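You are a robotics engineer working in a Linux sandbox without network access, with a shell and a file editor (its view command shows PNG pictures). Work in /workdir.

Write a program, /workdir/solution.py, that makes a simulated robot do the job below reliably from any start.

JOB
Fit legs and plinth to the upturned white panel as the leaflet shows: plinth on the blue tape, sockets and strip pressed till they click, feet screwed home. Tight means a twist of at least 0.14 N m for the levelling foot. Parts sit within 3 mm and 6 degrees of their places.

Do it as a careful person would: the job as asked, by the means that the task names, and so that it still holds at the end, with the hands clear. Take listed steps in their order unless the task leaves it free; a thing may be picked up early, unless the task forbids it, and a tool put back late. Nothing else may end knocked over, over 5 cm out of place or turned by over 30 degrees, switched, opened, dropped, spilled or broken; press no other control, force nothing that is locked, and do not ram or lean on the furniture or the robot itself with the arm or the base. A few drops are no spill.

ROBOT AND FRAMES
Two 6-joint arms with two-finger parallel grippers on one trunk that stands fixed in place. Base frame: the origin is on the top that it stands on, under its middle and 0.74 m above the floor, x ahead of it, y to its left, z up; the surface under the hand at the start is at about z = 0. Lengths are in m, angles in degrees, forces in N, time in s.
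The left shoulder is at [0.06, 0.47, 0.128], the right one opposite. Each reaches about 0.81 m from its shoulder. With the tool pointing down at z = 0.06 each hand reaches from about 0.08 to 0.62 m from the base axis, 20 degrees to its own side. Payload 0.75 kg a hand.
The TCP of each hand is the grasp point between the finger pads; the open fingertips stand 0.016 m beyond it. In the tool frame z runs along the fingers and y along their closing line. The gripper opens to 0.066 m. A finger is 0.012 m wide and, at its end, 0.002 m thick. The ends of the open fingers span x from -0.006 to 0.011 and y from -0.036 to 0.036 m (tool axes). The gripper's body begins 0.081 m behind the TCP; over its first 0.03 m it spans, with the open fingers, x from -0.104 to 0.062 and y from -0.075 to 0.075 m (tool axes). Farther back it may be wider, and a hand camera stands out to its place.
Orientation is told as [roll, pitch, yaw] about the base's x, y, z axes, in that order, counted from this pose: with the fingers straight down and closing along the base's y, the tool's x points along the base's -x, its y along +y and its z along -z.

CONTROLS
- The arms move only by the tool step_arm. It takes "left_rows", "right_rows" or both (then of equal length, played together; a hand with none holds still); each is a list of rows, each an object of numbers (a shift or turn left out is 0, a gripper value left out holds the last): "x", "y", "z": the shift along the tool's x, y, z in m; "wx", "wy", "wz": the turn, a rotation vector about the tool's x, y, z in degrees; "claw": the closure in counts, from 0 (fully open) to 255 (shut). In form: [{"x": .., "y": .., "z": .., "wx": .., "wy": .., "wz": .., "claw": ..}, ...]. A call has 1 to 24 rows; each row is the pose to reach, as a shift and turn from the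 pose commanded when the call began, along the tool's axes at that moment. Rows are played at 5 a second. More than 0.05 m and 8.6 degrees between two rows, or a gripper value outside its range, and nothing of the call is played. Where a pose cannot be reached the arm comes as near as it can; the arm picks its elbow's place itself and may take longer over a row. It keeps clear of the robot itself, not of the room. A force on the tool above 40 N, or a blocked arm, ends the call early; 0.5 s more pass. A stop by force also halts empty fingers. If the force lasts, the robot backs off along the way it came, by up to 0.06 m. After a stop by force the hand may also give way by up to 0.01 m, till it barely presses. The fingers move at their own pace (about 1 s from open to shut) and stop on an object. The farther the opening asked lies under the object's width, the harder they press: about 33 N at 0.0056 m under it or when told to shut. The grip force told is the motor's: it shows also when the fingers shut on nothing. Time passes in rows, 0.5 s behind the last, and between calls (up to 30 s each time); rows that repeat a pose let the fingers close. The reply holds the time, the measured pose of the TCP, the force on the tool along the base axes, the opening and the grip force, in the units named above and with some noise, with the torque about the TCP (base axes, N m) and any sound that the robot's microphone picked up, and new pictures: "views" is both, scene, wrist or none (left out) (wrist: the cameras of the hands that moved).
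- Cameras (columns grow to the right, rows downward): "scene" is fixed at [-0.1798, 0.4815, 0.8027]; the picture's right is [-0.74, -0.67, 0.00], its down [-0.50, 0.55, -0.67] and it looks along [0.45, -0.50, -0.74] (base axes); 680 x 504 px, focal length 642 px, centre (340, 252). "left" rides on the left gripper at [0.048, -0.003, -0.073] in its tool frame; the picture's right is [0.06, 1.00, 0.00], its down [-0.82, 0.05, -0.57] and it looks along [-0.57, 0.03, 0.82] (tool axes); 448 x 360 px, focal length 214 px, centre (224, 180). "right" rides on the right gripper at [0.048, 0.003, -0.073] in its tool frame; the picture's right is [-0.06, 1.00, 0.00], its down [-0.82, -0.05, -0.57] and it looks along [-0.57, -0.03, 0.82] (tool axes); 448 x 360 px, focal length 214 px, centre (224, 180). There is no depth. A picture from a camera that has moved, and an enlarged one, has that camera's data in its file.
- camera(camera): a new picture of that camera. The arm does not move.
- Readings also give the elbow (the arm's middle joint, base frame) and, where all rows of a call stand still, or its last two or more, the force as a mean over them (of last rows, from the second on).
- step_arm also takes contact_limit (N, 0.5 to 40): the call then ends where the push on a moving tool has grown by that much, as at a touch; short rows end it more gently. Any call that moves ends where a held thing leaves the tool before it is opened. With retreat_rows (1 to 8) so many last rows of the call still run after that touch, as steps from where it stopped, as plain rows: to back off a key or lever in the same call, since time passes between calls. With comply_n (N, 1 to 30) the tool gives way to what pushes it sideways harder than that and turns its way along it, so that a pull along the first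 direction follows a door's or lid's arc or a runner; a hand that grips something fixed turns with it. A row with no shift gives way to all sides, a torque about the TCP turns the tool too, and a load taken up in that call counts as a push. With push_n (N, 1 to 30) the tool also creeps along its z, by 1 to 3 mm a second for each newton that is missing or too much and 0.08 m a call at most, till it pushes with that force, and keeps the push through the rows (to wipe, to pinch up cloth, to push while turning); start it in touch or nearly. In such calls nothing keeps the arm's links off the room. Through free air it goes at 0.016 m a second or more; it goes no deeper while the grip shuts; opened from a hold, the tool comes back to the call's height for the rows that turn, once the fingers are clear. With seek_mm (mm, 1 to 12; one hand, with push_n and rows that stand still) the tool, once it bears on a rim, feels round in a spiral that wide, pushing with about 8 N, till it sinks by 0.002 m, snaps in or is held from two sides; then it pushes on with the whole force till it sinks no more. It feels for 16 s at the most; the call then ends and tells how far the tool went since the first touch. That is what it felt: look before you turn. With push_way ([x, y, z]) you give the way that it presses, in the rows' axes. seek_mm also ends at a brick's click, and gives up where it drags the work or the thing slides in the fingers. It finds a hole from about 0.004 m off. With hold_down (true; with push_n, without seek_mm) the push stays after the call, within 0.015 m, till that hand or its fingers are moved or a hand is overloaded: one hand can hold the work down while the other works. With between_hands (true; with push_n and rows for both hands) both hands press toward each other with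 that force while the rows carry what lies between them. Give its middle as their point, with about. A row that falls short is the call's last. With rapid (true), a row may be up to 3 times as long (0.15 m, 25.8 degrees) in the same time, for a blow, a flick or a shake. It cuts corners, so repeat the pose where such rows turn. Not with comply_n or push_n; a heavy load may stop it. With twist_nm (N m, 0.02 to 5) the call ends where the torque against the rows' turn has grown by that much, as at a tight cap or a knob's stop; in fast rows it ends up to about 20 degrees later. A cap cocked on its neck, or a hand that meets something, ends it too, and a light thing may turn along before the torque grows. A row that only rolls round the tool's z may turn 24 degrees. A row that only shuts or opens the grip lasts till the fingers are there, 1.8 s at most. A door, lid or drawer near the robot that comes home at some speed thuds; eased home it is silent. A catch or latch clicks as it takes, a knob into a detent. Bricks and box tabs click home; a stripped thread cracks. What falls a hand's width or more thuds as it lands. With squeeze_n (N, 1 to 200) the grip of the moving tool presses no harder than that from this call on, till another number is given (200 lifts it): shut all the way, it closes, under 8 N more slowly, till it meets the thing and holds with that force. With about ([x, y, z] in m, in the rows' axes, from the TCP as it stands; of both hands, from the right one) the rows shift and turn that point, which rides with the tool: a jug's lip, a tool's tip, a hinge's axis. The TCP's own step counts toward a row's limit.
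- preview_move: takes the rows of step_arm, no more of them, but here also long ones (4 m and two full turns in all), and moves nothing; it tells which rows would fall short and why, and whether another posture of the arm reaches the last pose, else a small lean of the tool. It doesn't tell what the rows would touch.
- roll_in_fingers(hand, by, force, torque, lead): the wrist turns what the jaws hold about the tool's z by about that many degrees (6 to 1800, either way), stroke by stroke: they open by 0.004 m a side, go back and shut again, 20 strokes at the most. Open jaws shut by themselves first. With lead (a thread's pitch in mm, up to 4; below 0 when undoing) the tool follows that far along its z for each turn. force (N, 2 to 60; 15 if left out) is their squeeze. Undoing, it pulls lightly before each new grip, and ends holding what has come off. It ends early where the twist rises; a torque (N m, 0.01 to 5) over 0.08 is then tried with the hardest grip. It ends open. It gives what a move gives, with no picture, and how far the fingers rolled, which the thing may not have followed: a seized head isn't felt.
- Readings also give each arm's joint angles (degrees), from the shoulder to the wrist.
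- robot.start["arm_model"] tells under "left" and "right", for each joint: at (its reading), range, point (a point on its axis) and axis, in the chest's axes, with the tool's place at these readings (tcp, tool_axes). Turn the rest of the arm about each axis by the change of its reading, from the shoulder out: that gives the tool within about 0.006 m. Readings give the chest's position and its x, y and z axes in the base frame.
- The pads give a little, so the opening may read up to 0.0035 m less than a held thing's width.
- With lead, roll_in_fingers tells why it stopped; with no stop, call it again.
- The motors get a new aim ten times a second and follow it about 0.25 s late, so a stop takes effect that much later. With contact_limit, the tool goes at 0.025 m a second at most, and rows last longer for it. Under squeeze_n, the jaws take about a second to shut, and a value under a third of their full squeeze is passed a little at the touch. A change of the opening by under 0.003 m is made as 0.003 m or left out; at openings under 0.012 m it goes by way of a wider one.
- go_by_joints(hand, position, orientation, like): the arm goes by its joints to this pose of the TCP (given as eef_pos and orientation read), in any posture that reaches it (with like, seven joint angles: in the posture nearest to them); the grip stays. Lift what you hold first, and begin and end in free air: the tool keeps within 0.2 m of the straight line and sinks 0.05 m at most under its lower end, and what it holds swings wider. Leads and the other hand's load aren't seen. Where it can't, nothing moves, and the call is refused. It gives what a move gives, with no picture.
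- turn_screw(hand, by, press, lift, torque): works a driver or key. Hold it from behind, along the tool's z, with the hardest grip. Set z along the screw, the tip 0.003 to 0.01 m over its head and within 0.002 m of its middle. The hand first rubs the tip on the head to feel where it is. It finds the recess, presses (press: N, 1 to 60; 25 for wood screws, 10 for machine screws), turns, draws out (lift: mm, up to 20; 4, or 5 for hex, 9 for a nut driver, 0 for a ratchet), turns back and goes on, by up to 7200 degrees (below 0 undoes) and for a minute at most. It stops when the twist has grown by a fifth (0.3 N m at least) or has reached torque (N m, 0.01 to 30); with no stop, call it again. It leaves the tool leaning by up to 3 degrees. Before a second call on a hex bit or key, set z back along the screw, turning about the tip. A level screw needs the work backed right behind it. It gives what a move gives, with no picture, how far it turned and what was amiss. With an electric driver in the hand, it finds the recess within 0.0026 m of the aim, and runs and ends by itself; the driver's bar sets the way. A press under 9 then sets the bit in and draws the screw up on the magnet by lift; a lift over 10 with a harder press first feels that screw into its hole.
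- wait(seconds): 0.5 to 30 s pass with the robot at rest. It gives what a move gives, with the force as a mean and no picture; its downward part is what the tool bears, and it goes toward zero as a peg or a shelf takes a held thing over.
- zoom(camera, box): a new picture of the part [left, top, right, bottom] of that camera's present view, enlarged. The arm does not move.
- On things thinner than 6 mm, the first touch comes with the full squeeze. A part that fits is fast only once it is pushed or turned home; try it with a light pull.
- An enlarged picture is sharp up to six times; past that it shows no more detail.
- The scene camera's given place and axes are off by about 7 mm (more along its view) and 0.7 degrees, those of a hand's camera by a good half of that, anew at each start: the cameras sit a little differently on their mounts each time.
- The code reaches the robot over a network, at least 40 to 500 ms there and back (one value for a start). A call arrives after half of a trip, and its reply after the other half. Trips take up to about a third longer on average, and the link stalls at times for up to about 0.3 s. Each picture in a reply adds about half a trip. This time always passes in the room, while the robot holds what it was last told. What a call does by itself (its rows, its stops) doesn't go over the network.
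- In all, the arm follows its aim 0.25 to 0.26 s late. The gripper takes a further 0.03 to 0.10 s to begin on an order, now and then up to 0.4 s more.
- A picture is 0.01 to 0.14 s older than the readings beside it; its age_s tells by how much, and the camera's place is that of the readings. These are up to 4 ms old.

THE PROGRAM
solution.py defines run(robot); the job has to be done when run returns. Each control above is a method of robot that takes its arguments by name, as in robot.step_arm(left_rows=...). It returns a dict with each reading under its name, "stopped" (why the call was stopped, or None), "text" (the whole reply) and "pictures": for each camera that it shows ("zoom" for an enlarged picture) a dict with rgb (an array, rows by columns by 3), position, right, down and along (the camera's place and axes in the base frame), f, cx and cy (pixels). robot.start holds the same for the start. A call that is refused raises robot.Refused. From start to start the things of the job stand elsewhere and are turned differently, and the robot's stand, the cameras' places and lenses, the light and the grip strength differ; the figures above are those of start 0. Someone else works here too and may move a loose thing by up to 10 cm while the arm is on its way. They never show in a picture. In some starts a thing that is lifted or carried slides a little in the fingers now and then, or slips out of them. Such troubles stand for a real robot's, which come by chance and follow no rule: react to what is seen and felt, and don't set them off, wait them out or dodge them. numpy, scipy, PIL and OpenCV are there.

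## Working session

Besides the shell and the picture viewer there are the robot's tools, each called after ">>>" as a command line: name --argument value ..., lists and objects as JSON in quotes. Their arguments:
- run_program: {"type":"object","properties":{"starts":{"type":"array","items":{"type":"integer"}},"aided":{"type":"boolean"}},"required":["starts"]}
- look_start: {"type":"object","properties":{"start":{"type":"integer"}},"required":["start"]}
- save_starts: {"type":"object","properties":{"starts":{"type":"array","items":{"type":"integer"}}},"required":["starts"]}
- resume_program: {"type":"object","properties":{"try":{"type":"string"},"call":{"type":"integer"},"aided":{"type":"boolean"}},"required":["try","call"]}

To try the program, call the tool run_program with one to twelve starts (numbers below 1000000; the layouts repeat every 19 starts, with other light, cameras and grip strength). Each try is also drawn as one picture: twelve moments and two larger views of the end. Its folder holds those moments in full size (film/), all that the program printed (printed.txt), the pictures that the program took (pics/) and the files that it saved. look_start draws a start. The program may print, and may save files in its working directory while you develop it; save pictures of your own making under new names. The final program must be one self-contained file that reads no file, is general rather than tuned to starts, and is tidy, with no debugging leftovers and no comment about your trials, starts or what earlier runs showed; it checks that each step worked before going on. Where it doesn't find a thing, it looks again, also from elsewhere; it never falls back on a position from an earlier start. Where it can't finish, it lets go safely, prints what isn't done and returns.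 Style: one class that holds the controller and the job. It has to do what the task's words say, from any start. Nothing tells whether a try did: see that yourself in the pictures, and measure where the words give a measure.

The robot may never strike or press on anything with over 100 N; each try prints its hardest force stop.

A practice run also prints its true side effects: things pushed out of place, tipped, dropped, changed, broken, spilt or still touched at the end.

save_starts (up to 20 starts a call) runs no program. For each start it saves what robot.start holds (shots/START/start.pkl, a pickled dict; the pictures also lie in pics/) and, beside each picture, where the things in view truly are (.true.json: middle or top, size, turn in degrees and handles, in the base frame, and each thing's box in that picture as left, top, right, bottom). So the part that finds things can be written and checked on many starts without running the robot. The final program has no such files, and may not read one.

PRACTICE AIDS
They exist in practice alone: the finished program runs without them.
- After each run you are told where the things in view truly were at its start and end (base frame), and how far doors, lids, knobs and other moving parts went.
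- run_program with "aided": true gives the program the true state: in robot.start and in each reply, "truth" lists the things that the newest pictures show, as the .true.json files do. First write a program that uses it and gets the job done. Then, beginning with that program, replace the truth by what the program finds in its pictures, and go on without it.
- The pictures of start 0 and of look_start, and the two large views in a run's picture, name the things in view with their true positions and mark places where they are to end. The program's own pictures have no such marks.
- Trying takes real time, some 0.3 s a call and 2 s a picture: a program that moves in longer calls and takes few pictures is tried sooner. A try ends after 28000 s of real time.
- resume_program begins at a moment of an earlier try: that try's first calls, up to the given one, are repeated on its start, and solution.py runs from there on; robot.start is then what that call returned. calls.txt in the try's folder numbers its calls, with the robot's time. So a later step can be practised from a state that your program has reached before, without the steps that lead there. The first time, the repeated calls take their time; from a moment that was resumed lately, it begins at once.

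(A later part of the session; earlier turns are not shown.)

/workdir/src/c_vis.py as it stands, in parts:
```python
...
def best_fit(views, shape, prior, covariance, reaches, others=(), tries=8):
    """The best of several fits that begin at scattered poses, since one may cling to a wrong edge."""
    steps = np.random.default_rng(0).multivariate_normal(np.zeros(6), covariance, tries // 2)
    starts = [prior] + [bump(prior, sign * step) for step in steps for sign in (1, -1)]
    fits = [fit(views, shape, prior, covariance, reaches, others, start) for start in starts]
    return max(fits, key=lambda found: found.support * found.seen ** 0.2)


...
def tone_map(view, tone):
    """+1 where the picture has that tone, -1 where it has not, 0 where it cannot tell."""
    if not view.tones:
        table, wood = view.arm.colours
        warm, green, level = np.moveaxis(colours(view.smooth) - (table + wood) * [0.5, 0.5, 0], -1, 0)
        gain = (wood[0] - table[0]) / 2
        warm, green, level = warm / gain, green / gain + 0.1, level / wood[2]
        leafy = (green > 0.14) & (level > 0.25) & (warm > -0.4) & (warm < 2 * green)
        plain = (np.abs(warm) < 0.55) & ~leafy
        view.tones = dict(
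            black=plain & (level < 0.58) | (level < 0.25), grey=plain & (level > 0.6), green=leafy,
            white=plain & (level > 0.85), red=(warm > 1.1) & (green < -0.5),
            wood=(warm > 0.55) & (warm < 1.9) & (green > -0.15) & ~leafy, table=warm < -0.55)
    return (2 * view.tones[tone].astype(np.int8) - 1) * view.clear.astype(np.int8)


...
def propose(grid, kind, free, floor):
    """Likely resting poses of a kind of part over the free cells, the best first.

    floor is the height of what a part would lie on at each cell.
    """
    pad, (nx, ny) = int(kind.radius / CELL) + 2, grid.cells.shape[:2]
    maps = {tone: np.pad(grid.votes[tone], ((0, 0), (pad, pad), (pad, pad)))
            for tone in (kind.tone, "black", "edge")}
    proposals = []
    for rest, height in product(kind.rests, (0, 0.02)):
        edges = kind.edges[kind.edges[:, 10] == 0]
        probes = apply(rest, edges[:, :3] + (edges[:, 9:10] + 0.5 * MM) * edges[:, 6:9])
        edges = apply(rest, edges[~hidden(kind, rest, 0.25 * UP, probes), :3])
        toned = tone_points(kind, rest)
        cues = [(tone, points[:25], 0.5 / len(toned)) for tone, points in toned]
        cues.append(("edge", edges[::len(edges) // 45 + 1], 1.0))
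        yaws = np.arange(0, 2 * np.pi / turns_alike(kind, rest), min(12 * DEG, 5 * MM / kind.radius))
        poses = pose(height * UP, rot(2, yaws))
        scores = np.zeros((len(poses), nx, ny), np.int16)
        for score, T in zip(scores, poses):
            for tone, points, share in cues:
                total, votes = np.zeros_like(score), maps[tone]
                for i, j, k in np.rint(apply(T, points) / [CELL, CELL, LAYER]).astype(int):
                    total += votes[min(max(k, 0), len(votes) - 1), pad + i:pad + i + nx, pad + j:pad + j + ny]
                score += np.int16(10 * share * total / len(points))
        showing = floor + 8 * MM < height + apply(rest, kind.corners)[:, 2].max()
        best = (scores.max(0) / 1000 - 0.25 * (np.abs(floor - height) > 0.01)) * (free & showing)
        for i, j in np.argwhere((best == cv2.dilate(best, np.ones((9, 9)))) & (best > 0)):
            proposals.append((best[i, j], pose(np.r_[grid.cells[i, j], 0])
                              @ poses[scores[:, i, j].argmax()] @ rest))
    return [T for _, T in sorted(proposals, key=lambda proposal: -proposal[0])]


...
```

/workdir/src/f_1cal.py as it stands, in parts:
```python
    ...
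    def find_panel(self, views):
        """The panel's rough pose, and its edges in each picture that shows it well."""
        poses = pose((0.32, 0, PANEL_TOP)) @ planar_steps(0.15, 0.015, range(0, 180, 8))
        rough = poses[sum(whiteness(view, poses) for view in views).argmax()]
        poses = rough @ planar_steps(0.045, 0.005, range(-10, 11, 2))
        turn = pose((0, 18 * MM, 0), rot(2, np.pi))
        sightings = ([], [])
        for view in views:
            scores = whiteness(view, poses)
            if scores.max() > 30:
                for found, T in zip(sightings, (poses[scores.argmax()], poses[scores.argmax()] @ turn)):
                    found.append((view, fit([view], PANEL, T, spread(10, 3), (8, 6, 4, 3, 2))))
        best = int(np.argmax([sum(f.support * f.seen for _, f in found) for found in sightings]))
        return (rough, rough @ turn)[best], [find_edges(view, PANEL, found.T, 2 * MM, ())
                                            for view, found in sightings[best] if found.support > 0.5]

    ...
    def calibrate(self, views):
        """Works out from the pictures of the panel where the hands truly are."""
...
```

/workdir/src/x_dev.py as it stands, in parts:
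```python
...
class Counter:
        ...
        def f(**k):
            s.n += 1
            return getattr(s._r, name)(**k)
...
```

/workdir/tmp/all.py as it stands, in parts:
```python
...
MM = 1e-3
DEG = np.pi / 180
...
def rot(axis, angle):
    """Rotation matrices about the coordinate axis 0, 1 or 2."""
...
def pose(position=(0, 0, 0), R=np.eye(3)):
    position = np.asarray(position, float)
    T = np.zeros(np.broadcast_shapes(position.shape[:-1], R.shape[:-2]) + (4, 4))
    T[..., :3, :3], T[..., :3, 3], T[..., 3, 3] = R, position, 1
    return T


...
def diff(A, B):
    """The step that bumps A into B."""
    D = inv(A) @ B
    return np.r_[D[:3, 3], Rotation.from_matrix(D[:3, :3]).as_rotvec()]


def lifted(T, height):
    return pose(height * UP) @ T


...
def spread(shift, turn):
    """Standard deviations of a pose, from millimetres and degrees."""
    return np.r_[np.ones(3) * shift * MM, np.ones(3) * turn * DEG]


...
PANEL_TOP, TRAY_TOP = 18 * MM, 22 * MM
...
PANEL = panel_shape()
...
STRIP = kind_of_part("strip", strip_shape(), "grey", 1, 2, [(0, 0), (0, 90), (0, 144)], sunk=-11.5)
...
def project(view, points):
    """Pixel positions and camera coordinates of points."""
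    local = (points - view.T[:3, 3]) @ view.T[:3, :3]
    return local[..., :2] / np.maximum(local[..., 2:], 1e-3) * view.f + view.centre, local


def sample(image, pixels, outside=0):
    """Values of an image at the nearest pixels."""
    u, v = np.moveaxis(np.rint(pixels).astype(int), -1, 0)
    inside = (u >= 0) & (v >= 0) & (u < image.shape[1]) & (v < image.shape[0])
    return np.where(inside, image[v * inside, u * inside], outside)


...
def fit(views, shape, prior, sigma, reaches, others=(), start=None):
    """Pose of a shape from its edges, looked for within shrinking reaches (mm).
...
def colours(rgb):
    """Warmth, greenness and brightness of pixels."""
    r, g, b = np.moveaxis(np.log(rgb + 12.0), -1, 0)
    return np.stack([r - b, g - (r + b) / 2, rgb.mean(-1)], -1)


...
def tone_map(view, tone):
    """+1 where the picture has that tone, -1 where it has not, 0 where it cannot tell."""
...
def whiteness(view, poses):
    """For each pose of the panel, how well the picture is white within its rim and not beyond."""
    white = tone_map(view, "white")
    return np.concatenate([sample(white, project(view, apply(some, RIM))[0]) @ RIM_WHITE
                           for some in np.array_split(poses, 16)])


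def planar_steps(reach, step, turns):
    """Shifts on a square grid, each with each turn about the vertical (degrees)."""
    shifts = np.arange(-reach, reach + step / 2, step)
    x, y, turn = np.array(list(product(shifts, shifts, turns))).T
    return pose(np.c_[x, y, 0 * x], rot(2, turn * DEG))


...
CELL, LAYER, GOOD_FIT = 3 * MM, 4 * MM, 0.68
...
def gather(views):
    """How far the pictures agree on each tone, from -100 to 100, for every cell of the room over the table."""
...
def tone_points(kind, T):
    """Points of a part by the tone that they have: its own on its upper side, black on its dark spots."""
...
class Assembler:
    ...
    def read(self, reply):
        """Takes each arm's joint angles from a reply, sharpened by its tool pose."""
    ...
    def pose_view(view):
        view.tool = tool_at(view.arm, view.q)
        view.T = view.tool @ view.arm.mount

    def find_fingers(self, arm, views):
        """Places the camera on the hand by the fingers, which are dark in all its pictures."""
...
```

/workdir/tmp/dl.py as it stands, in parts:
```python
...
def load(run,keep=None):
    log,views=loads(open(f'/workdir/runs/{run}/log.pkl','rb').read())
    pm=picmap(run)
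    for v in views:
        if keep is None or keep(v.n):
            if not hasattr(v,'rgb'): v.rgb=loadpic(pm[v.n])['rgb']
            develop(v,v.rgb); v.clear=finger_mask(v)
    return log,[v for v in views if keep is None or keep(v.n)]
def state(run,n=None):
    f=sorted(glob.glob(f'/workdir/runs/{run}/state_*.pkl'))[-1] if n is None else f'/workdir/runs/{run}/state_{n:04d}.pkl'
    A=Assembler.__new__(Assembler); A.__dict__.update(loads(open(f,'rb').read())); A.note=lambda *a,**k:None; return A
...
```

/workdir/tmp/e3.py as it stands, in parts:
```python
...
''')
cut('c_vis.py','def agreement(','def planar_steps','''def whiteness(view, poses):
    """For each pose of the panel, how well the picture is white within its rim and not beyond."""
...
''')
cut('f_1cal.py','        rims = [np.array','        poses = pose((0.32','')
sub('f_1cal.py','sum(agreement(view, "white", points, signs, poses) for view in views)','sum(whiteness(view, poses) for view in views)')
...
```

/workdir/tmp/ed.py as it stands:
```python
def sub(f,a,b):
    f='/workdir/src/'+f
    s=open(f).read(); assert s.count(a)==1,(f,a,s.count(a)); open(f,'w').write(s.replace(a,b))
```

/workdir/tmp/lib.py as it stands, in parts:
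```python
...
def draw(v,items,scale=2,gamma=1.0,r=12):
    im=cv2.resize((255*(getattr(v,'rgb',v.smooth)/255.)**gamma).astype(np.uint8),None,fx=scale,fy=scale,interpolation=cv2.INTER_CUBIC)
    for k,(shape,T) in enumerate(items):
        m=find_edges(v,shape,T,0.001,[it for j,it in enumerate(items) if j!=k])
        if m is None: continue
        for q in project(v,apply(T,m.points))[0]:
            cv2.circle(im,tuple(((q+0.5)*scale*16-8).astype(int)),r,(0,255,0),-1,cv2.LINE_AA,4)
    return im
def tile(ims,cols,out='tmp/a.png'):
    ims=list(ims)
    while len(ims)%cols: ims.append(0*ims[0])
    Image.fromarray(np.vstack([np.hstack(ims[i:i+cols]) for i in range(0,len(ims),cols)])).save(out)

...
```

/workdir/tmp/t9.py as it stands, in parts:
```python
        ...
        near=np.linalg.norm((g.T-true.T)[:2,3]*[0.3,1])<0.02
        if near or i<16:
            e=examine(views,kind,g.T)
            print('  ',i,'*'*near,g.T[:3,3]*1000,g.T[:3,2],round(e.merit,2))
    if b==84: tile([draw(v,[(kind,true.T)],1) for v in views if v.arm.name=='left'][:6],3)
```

View /workdir/tmp/a.png

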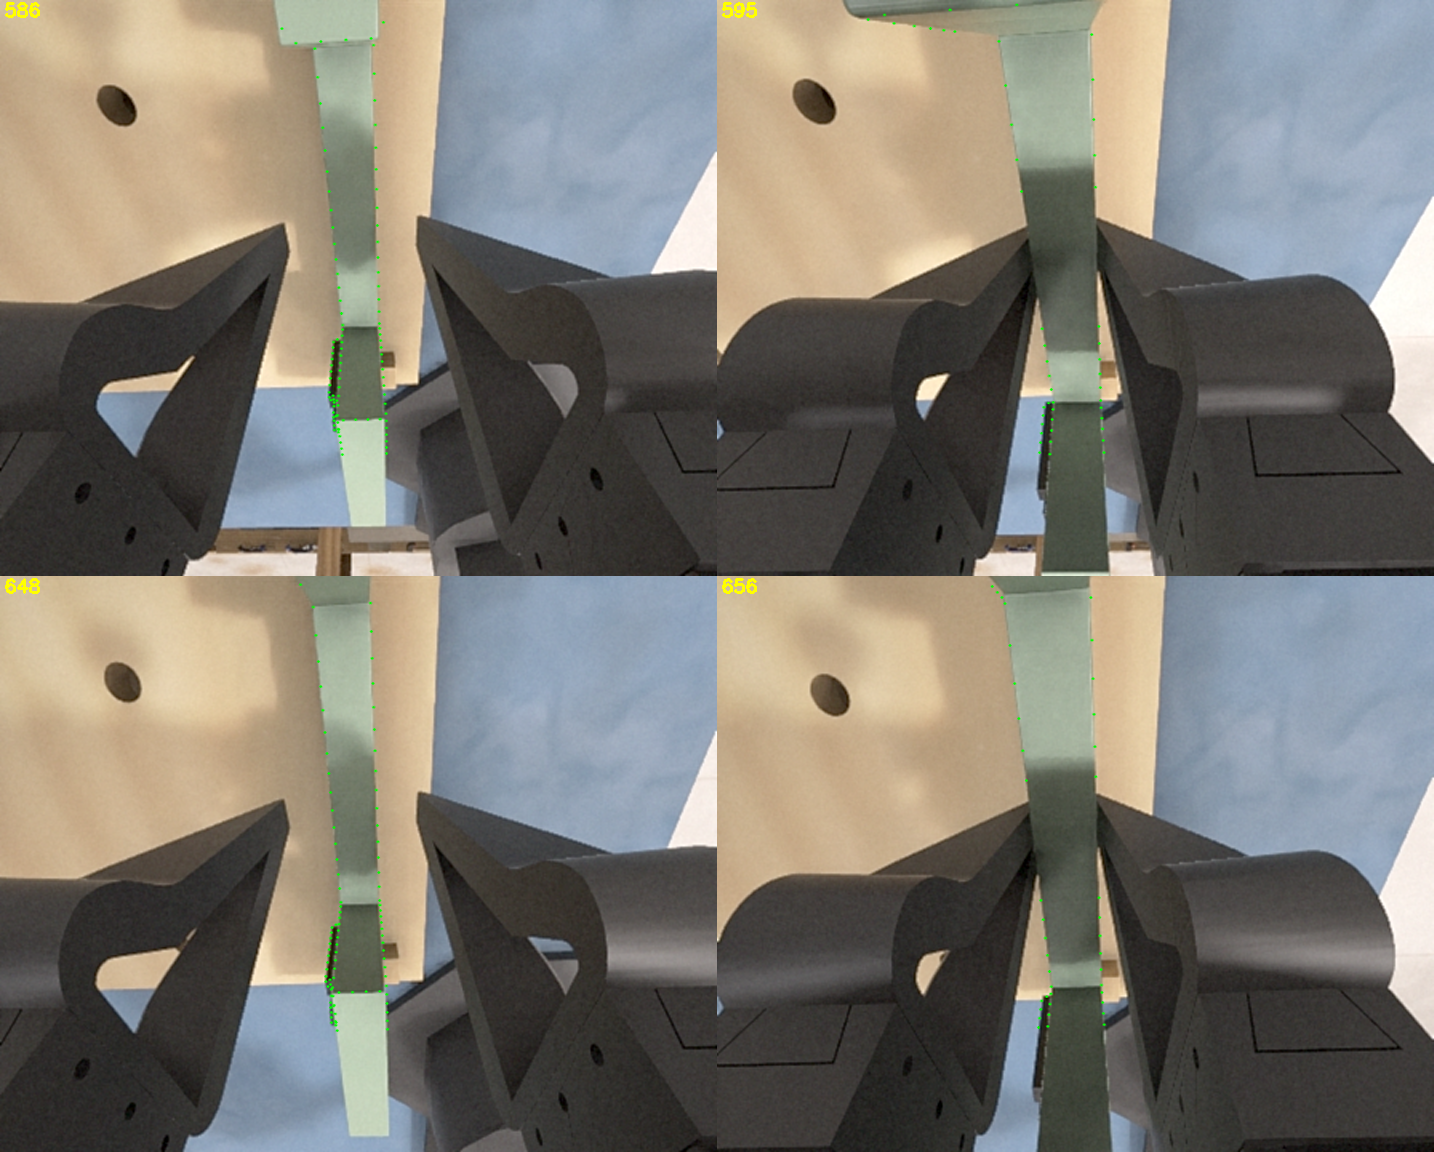

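```bash
cd /workdir && export OMP_NUM_THREADS=1 OPENBLAS_NUM_THREADS=1 && sed -i "s/'\*'\*near/'*'*int(near)/; s/near or i<16/near or i<8/" tmp/t9.py && python3 tmp/t9.py
```

```text
84 586 true merit 0.615395457701441
   0  [460. -43.   0.] [0. 0. 1.] 0.34
   1  [464.26 -43.16  14.45] [-0.59  0.02 -0.81] 0.41
   2  [457. -91.   0.] [0. 0. 1.] 0.28
   3  [489.64  75.76  10.4 ] [0.05 1.   0.  ] 0.17
   4  [505.83 136.42  30.4 ] [-0.94 -0.33  0.  ] 0.27
   5  [449.76 -69.55  10.4 ] [ 1.   -0.06  0.  ] -0.14
   6  [452.76 -45.55  10.4 ] [ 1.   -0.06  0.  ] -0.11
   7  [443.25 -46.32  34.45] [-0.59  0.04 -0.81] 0.18
635 346 true merit 0.7168584004861671
   0  [ 318.73 -569.76   10.4 ] [ 0.04 -1.    0.  ] 0.18
   1  [492.37  72.78  10.4 ] [0.09 1.   0.  ] 0.2
   2  [ 282.73 -569.76   10.4 ] [ 0.04 -1.    0.  ] 0.17
   3  [ 342.73 -569.76   10.4 ] [ 0.04 -1.    0.  ] 0.18
   4  [442. -49.  20.] [0. 0. 1.] 0.29
   5  [ 456.73 -155.76   10.4 ] [ 0.04 -1.    0.  ] 0.19
   6  [443.26 -46.16  34.45] [-0.59  0.02 -0.81] 0.26
   7  [434.76 -54.55  30.4 ] [ 1.   -0.06  0.  ] 0.1
   37 * [348.84 345.26  34.45] [ 0.02 -0.59 -0.81] 0.29
682 324 true merit 0.6410151653180759
   0  [442. -52.  20.] [0. 0. 1.] 0.26
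   1  [446.26 -37.16  34.45] [-0.59  0.02 -0.81] 0.23
   2  [ 364.   -566.75   10.4 ] [ 0. -1.  0.] 0.03
   3  [ 304.   -566.75   10.4 ] [ 0. -1.  0.] 0.13
   4  [434.76 -57.55  30.4 ] [ 1.   -0.06  0.  ] 0.07
   5  [492.37  69.78  10.4 ] [0.09 1.   0.  ] 0.19
   6  [433.  -49.   31.5] [0. 0. 1.] 0.31
   7  [ 322.   -566.75   10.4 ] [ 0. -1.  0.] 0.1
728 319 true merit 0.560710455305124
   0  [443.26 -46.16  34.45] [-0.59  0.02 -0.81] 0.23
   1  [434.75 -51.82  30.4 ] [ 1.   -0.02  0.  ] 0.14
   2  [482.69  51.95  14.45] [ 0.18  0.56 -0.81] 0.15
   3  [488.82  63.85  10.4 ] [0.16 0.99 0.  ] 0.14
   4  [487.5   43.19  10.4 ] [0.34 0.94 0.  ] 0.09
   5  [442. -58.  20.] [0. 0. 1.] 0.35
   6  [493.  62.   0.] [0. 0. 1.] 0.22
   7  [ 360.73 -569.76   10.4 ] [ 0.04 -1.    0.  ] 0.15
773 291 true merit 0.6279336158005437
   0  [ 365.82 -179.15   10.4 ] [0.16 0.99 0.  ] 0.02
   1  [434.76 -54.55  30.4 ] [ 1.   -0.06  0.  ] 0.08
   2  [ 304.   -566.75   10.4 ] [ 0. -1.  0.] 0.11
   3  [ 393.63 -173.25   34.45] [ 0.05  0.59 -0.81] 0.07
   4  [ 223.   -566.75   10.4 ] [ 0. -1.  0.] 0.11
   5  [ 357.73 -569.76   10.4 ] [ 0.04 -1.    0.  ] 0.13
   6  [ 397.72 -164.79   10.4 ] [-0.1 -1.   0. ] 0.02
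   7  [ 283.   -566.75   10.4 ] [ 0. -1.  0.] 0.13
   15 * [336.73 345.24  30.4 ] [ 0.04 -1.    0.  ] 0.2
```

View /workdir/tmp/a.png

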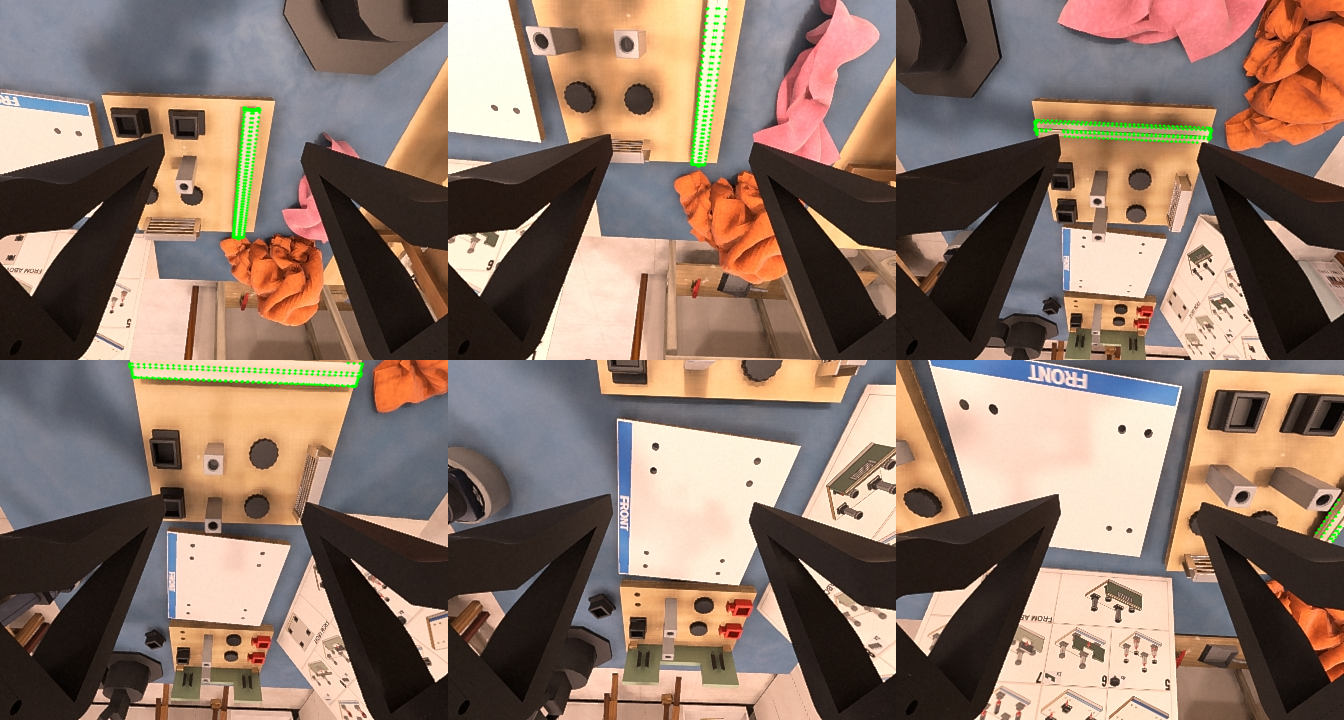

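```bash
cd /workdir && export OMP_NUM_THREADS=1 OPENBLAS_NUM_THREADS=1 && cat > tmp/t10.py <<'E'
exec(open('tmp/dl.py').read())
np.set_printoptions(precision=2,suppress=True,linewidth=200)
run='024_start7'
true=[p for p in state(run,819).parts if p.kind is STRIP][0]
ims=[]
for a,b in ((0,84),(682,728)):
    A=state(run,b); log,views=load(run,lambda n:a<n<=b)
    for v in views: v.arm=A.arms[v.arm.name]; A.pose_view(v)
    grid=gather(views); kind=STRIP
    for tone,k in (('wood',5),('grey',11),('edge',11)):
        ims.append(cv2.resize(np.uint8(grid.votes[tone][k].astype(int)+100),None,fx=1.5,fy=1.5))
    print([a.colours for a in A.arms.values()])
    for tone,pts in tone_points(kind,true.T):
        idx=np.rint((pts-[0.04,-0.58,0])/[CELL,CELL,LAYER]).astype(int)
        print(tone,grid.votes[tone][idx[:,2],idx[:,0],idx[:,1]].mean())
    for v in views:
        px=project(v,pts)[0]; ok=sample(v.clear,px)>0
        if ok.sum()>10:
            rgb=np.array([sample(v.smooth[...,c],px[ok]) for c in range(3)]).T
            table,wood=v.arm.colours; c=colours(rgb.astype(float)).mean(0)-(table+wood)*[.5,.5,0]; gain=(wood[0]-table[0])/2
            print(v.n,rgb.mean(0),c[0]/gain,c[1]/gain+0.1,c[2]/wood[2],sample(tone_map(v,'grey'),px[ok]).mean())
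tile(ims,3)
E
python3 tmp/t10.py
```

```text
[(array([ -0.1 ,  -0.03, 124.  ]), array([  0.67,   0.02, 152.  ])), (array([ -0.34,   0.01, 125.33]), array([  0.41,   0.06, 162.  ]))]
grey 11.025
7 [251.97 220.2  189.2 ] -0.02855495280111085 0.12976113806876477 1.4503837719298247 0.6
10 [253.24 243.5  208.15] -0.24874650866017545 0.25415816089011734 1.545794633642931 -1.0
13 [198.38 158.1  127.36] 0.34329260770584685 0.09347103737954357 1.0610661268556005 0.9487179487179487
16 [252.86 219.29 187.49] 0.002736599733887756 0.12596831474010847 1.4465538847117794 0.5428571428571428
31 [224.6  189.72 160.2 ] 0.10624443700479348 0.10986082614510399 1.2599232456140352 0.65
37 [243.93 219.07 185.73] -0.05573391019040105 0.17833240978495207 1.4226608187134506 -0.8666666666666667
40 [250.49 219.9  187.21] -0.017308383828474216 0.1463437838258023 1.4420827710301396 -0.23076923076923078
43 [249.3  223.75 189.75] -0.050843641255272895 0.17716476132537537 1.4535087719298245 -0.5
59 [197.2  190.35 176.3 ] 0.16682390946466075 0.055500846579194164 1.1601851851851852 1.0
68 [191.   181.16 161.6 ] 0.31743347823810525 0.08241339851812368 1.0982716049382715 1.0
74 [150.08 143.69 135.31] 0.1567310982816185 0.023949660862635516 0.8828743273187717 1.0
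[(array([ -0.1 ,  -0.03, 124.  ]), array([  0.67,   0.02, 152.  ])), (array([ -0.34,   0.01, 125.33]), array([  0.41,   0.06, 162.  ]))]
grey -11.6
686 [250.55 214.8  181.97] 0.05221248921441628 0.12299825054965413 1.4195723684210528 0.7
688 [253.59 232.53 197.88] -0.12011173641711059 0.2005559519957354 1.5 -1.0
690 [201.7  161.15 129.68] 0.3398757229327905 0.09776691542586202 1.0800986842105265 1.0
692 [254.1  227.1  194.45] -0.07388305098241804 0.16145665663826203 1.4816885964912283 -0.9
699 [248.67 223.17 190.58] -0.07564582907429027 0.16913803873253472 1.452668128654971 -0.5
703 [250.03 230.12 195.56] -0.12804629213170313 0.2071391122306066 1.4818393640350878 -1.0
705 [249.95 219.75 183.6 ] 0.03440431477193449 0.1697169258697969 1.4326754385964915 -0.35
716 [216.22 208.32 190.27] 0.21439810499099599 0.07207629721016558 1.2650428205983761 1.0
```

View /workdir/tmp/a.png

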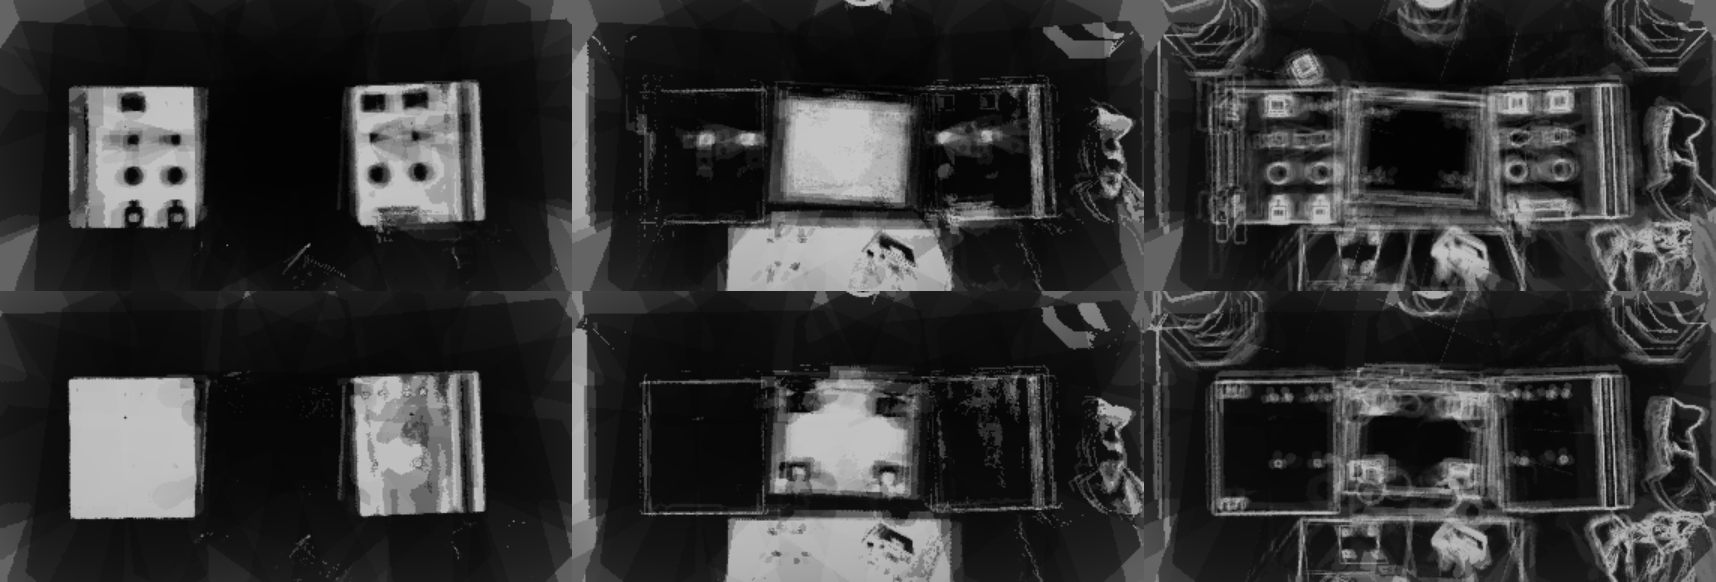

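```bash
cd /workdir && export OMP_NUM_THREADS=1 OPENBLAS_NUM_THREADS=1 && cp -r src tmp/src_bak3 && cat > tmp/t11.py <<'E'
exec(open('tmp/dl.py').read())
np.set_printoptions(precision=2,suppress=True,linewidth=200)
run='024_start8'
log,views=load(run,lambda n:n<=84)
A=state(run,84); A.arms={v.arm.name:v.arm for v in views}
print(state(run,168).panel)
for arm in A.arms.values():
    arm.errors, arm.offset, arm.base = np.zeros(18), np.zeros(6), np.eye(4)
    A.find_fingers(arm, [view for view in views if view.arm is arm]); print(arm.name,arm.colours,diff(arm.given_mount,arm.mount)*U)
poses = pose((0.32, 0, PANEL_TOP)) @ planar_steps(0.15, 0.015, range(0, 180, 8))
rough = poses[sum(whiteness(view, poses) for view in views).argmax()]; print(rough)
poses = rough @ planar_steps(0.045, 0.005, range(-10, 11, 2))
turn = pose((0, 18 * MM, 0), rot(2, np.pi)); ims=[]
for view in views:
    scores = whiteness(view, poses); T=poses[scores.argmax()]
    fs=[fit([view], PANEL, X, spread(10, 3), (8, 6, 4, 3, 2)) for X in (T,T@turn)]
    print(view.n,view.arm.name,scores.max(),[(round(f.support,2),f.seen) for f in fs],diff(rough,T)*U)
    if scores.max()>20:
        im=draw(view,[(PANEL,max(fs,key=lambda f:f.support).T)],1); im[tone_map(view,'white')>0]//=np.uint8([1,1,2]); cv2.putText(im,str(view.n),(4,16),0,0.6,(255,0,0),2); ims.append(im)
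tile(ims[:12],4)
E
python3 tmp/t11.py
```

```text
[[ 0.01  1.    0.    0.33]
 [-1.    0.01  0.   -0.03]
 [ 0.    0.    1.    0.02]
 [ 0.    0.    0.    1.  ]]
left (array([ -0.23,   0.02, 114.67]), array([  0.57,   0.06, 142.33])) [ 1.64 -3.35 -0.88 -0.01  0.06 -0.41]
right (array([ -0.33,   0.03, 104.67]), array([  0.46,   0.07, 138.67])) [ 3.01  4.01 -1.04 -0.15 -0.08 -0.22]
[[ 0.03 -1.    0.    0.35]
 [ 1.    0.03  0.   -0.03]
 [ 0.    0.    1.    0.02]
 [ 0.    0.    0.    1.  ]]
7 left 23.0 [(np.float64(0.5), 87), (np.float64(0.44), 98)] [-30.  40.   0.   0.   0.   6.]
10 left 29.0 [(np.float64(0.53), 118), (np.float64(0.73), 93)] [-30. -10.   0.   0.   0.   4.]
13 left 44.5 [(np.float64(0.35), 211), (np.float64(0.5), 207)] [-45. -10.   0.   0.   0.  -2.]
16 left 62.0 [(np.float64(0.32), 315), (np.float64(0.4), 315)] [-30.   0.   0.   0.   0.   0.]
19 left 71.0 [(np.float64(0.28), 288), (np.float64(0.38), 295)] [-40.  15.   0.   0.   0.   0.]
22 left 69.0 [(np.float64(0.5), 193), (np.float64(0.34), 192)] [-25.  10.   0.   0.   0.   4.]
25 left 58.0 [(np.float64(0.47), 252), (np.float64(0.48), 224)] [-15.  10.   0.   0.   0.   6.]
28 left 60.0 [(np.float64(0.28), 211), (np.float64(0.28), 205)] [-30.   0.   0.   0.   0.   2.]
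31 left 41.5 [(np.float64(0.45), 114), (np.float64(0.96), 116)] [-15.  20.   0.   0.   0.  -2.]
34 left 51.5 [(np.float64(0.3), 201), (np.float64(0.35), 219)] [-45.  20.   0.   0.   0.   0.]
37 left 25.5 [(np.float64(0.65), 77), (np.float64(0.94), 99)] [-25.  20.   0.   0.   0.   4.]
40 left 1.0 [(0.0, 0), (np.float64(0.04), 4)] [ 45.  35.   0.   0.   0. -10.]
43 left 0.0 [(0.0, 0), (0.0, 0)] [-45. -45.   0.   0.   0. -10.]
47 right 36.5 [(np.float64(0.38), 180), (np.float64(0.46), 213)] [-40.  -5.   0.   0.   0.   2.]
50 right 35.0 [(np.float64(0.6), 111), (np.float64(0.95), 95)] [-5.  5.  0.  0.  0.  0.]
53 right 90.0 [(np.float64(0.52), 315), (np.float64(0.92), 315)] [-15.   5.   0.   0.   0.   2.]
56 right 93.0 [(np.float64(0.54), 299), (np.float64(0.93), 291)] [-10.   0.   0.   0.   0.   2.]
59 right 71.0 [(np.float64(0.42), 203), (np.float64(0.94), 213)] [-0.  0.  0.  0.  0.  4.]
62 right 78.0 [(np.float64(0.48), 233), (np.float64(0.96), 204)] [-0.  0.  0.  0.  0.  2.]
65 right 66.5 [(np.float64(0.44), 188), (np.float64(0.97), 170)] [-0. -5.  0.  0.  0.  4.]
68 right 71.5 [(np.float64(0.44), 218), (np.float64(0.97), 211)] [-0.  0.  0.  0.  0.  2.]
71 right 42.0 [(np.float64(0.47), 121), (np.float64(0.97), 110)] [-0.  0.  0.  0.  0.  2.]
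74 right 48.0 [(np.float64(0.72), 87), (np.float64(0.95), 139)] [-0.  0.  0.  0.  0.  6.]
77 right 31.0 [(np.float64(0.53), 92), (np.float64(0.67), 130)] [-10.   0.   0.   0.   0.   2.]
80 right 12.0 [(np.float64(0.28), 75), (np.float64(0.29), 78)] [-30. -20.   0.   0.   0.   0.]
83 right 0.0 [(0.0, 0), (0.0, 0)] [-45. -45.   0.   0.   0. -10.]
```

View /workdir/tmp/a.png

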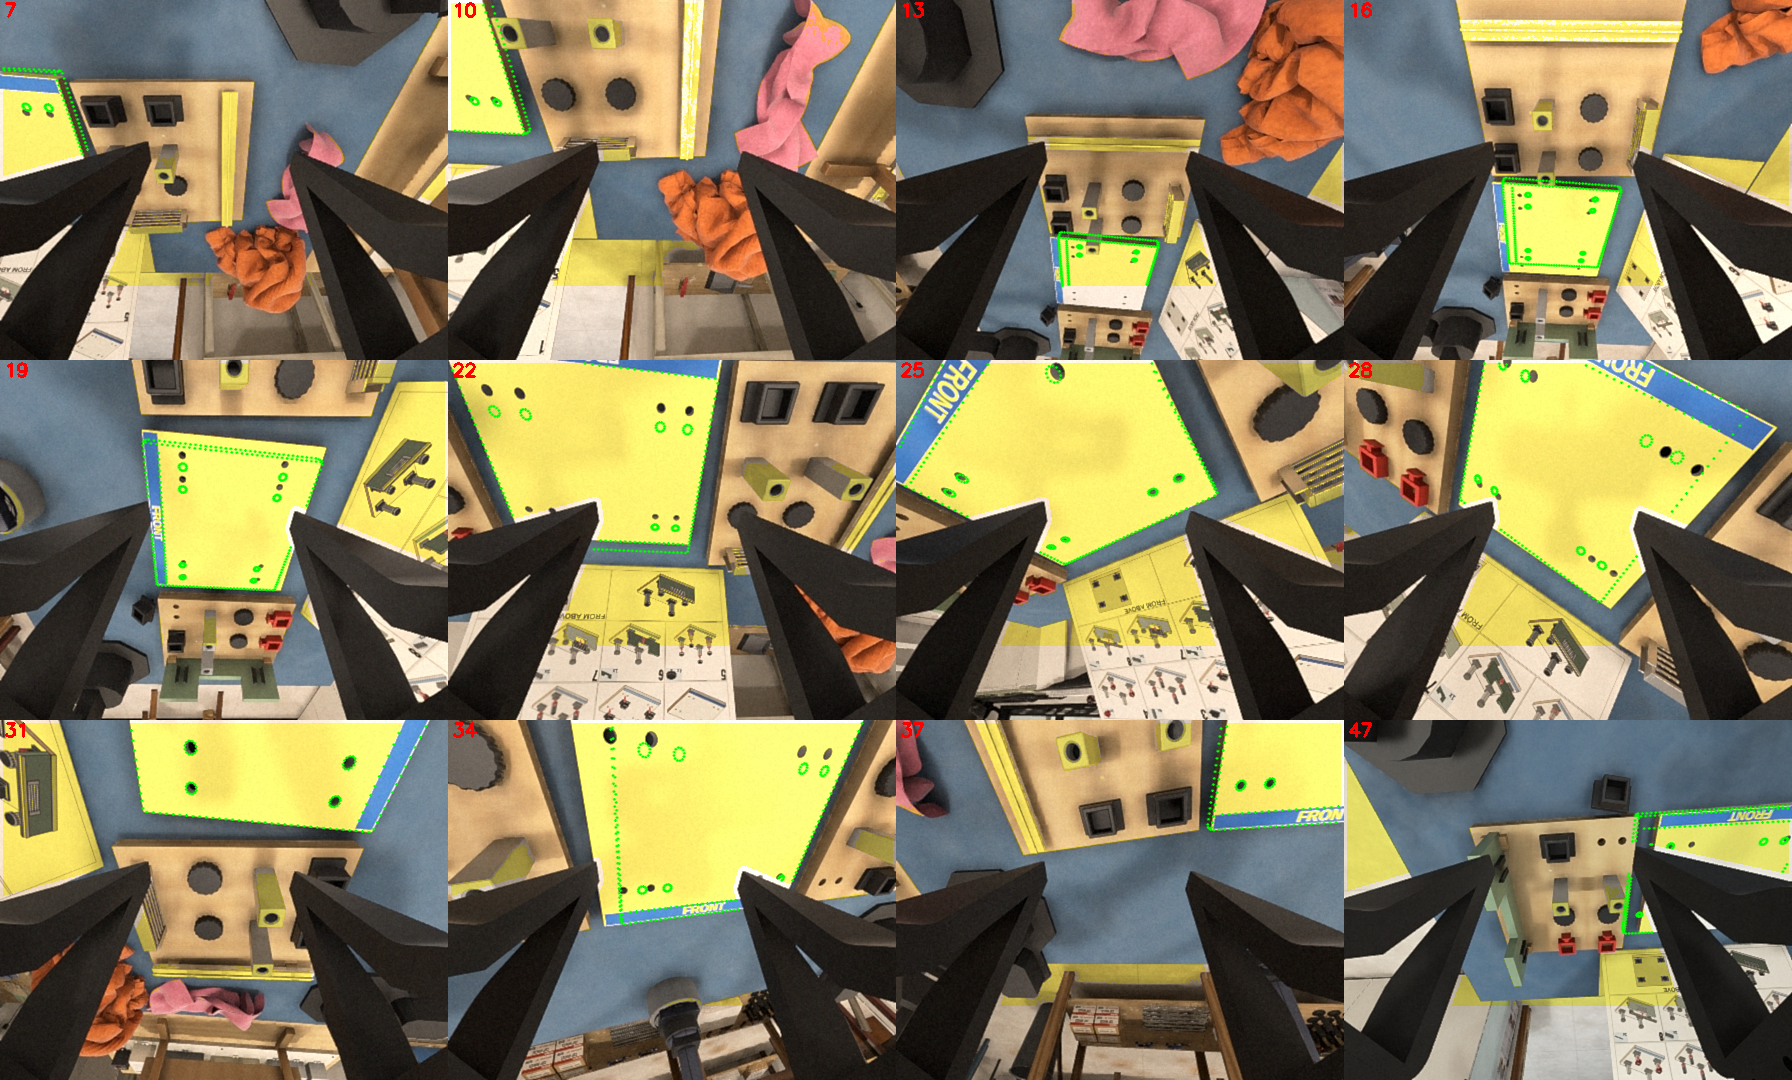

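```bash
cd /workdir && export OMP_NUM_THREADS=1 OPENBLAS_NUM_THREADS=1 && cat > tmp/e1.py <<'E'
exec(open('/workdir/tmp/ed.py').read())
# glare
sub('c_vis.py','''        leafy = (green > 0.14) & (level > 0.25) & (warm > -0.4) & (warm < 2 * green)
''','''        glaring = view.smooth[..., ::2].max(2) > 240
        leafy = (green > np.where(glaring, 0.3, 0.14)) & (level > 0.25) & (warm > -0.4) & (warm < 2 * green)
''')
# soft floor
sub('c_vis.py','''    proposals = []
    for rest, height in product(kind.rests, (0, 0.02)):
''','''    proposals = []
    for rest, height in product(kind.rests, (0, 0.02)):
        borne = cv2.dilate(np.uint8(np.abs(floor - height) < 0.01), np.ones((9, 9)))
''')
sub('c_vis.py','''(scores.max(0) / 1000 - 0.25 * (np.abs(floor - height) > 0.01))''','''(scores.max(0) / 1000 - 0.25 * (borne == 0))''')
# heights in the panel search
sub('f_1cal.py','''        poses = rough @ planar_steps(0.045, 0.005, range(-10, 11, 2))
''','''        poses = rough @ planar_steps(0.048, 0.006, range(-10, 11, 2))
        poses = np.vstack([lifted(poses, height * MM) for height in (0, 12, -12, 24, -24)])
''')
sub('f_1cal.py','''fit([view], PANEL, T, spread(10, 3), (8, 6, 4, 3, 2))))''','''best_fit([view], PANEL, T, np.diag(spread(8, 2) ** 2), (8, 6, 4, 3, 2), (), 4)))''')
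E
python3 tmp/e1.py && cat > tmp/t12.py <<'E'
exec(open('tmp/dl.py').read())
np.set_printoptions(precision=2,suppress=True,linewidth=200)
for run in sys.argv[1:]:
    n0=int(sorted(glob.glob(f'runs/{run}/state_*.pkl'))[0][-8:-4]); log,views=load(run,lambda n:n<=n0)
    A=state(run,n0); old=A.panel; A.arms={v.arm.name:v.arm for v in views}; olde={k:a.errors.copy() for k,a in A.arms.items()}
    f0=A.find_panel
    def fp(views):
        t=time.time(); r=f0(views); print(run,'%.1fs'%(time.time()-t),[sum(m.view.arm is a for m in r[1] if m) for a in A.arms.values()],end=' '); return r
    A.find_panel=fp
    try: A.calibrate(views)
    except Exception as e: print(e); continue
    print('support %.2f'%fit(views, PANEL, A.panel, spread(1, 0.2), (1.5,)).support, diff(old,A.panel)*U, [round(np.abs((a.errors-olde[k])[:6]).max()/DEG,2) for k,a in A.arms.items()], [a.offset/DEG for a in A.arms.values()],flush=True)
E
(python3 tmp/t12.py 024_start8 024_start0 024_start1 024_start10 024_start17 023_start2 023_start4 > tmp/o1.txt 2>&1 &); python3 tmp/t12.py 024_start3 024_start5 024_start6 024_start7 024_start9 023_start11 023_start15; sleep 5; cat tmp/o1.txt
```

```text
024_start3 4.6s [9, 9] support 0.87 [-0.    0.01  0.    0.    0.    0.  ] [np.float64(0.0), np.float64(0.0)] [array([ 0.76,  0.18,  0.18, -2.28,  0.26, -1.12]), array([ 0.03,  0.51,  0.51,  0.75, -0.99, -0.37])]
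024_start5 4.4s [9, 9] support 0.90 [-0.  0.  0.  0.  0. -0.] [np.float64(0.0), np.float64(0.0)] [array([ 0.54, -0.04, -0.07, -2.23, -0.14,  0.43]), array([-0.37,  0.06,  0.15,  0.88,  0.33, -4.61])]
024_start6 4.7s [9, 11] support 0.90 [0. 0. 0. 0. 0. 0.] [np.float64(0.01), np.float64(0.0)] [array([ 1.06,  0.05, -0.12, -3.53,  0.97, -3.03]), array([ 0.03,  0.29,  0.26,  0.07,  0.32, -1.18])]
024_start7 4.6s [7, 10] support 0.88 [-0.  0.  0.  0.  0.  0.] [np.float64(0.0), np.float64(0.0)] [array([ 0.27, -0.05,  0.93,  0.46, -0.23, -0.61]), array([ 0.48,  0.25, -0.07, -0.09, -1.38,  0.69])]
024_start9 4.8s [8, 10] support 0.90 [-0. -0.  0.  0.  0.  0.] [np.float64(0.0), np.float64(0.0)] [array([ 0.26, -0.01,  0.06,  0.02,  1.27,  1.38]), array([ 0.26, -0.23,  0.14,  0.19, -0.33,  2.89])]
023_start11 4.7s [8, 9] support 0.89 [-0.01 -0.01  0.    0.    0.   -0.  ] [np.float64(0.01), np.float64(0.0)] [array([-0.79,  0.19,  0.21,  2.65, -0.69,  0.49]), array([-0.41,  0.16,  0.1 ,  1.24, -0.08,  1.18])]
023_start15 5.0s [4, 10] support 0.91 [-0.  0.  0.  0.  0. -0.] [np.float64(0.0), np.float64(0.0)] [array([-1.09,  0.4 ,  0.07,  4.29,  0.66, -0.88]), array([ 0.37, -0.09,  0.19, -0.52, -0.06, -0.55])]
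024_start8 4.6s [8, 10] support 0.90 [-2.77 -6.3   0.    0.    0.    2.42] [np.float64(0.17), np.float64(0.06)] [array([-0.57,  0.  , -0.04,  3.23,  2.32, -1.76]), array([ 0.2 ,  0.27,  0.72,  0.89, -0.97,  0.17])]
024_start0 4.5s [9, 9] support 0.89 [-0.01  0.03  0.    0.    0.    0.  ] [np.float64(0.0), np.float64(0.01)] [array([-0.33,  0.22, -0.24,  2.34,  1.32,  2.03]), array([ 1.39,  0.45,  0.52, -3.07, -1.95, -4.29])]
024_start1 4.5s [5, 10] support 0.90 [0.01 0.   0.   0.   0.   0.  ] [np.float64(0.01), np.float64(0.0)] [array([-0.37,  0.28,  0.2 ,  1.97,  0.21,  2.47]), array([-0.06,  0.04,  0.03,  1.26, -0.94,  1.71])]
024_start10 4.6s [10, 9] support 0.90 [-0.    0.01  0.    0.    0.    0.  ] [np.float64(0.0), np.float64(0.0)] [array([-0.24,  0.68, -0.16, -0.01, -0.71,  2.03]), array([-1.04, -0.25, -0.02,  2.8 ,  0.22,  1.27])]
024_start17 4.7s [6, 10] support 0.80 [ 0.04 -0.01  0.    0.    0.    0.  ] [np.float64(0.04), np.float64(0.0)] [array([-2.18,  0.77, -0.73,  5.11, -2.9 , -2.17]), array([-0.69, -0.45, -0.13,  0.66, -0.2 , -3.34])]
023_start2 5.0s [8, 9] support 0.89 [0.   0.01 0.   0.   0.   0.  ] [np.float64(0.0), np.float64(0.0)] [array([0.07, 0.02, 0.4 , 1.03, 0.21, 2.81]), array([ 0.13,  0.19, -0.48,  0.65, -0.79, -2.85])]
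023_start4 4.8s [9, 8] support 0.90 [0.01 0.   0.   0.   0.   0.  ] [np.float64(0.0), np.float64(0.0)] [array([ 0.69,  0.19,  0.19, -3.54, -1.06,  0.78]), array([-0.03,  0.1 ,  0.47, -1.29,  0.71, -2.99])]
```

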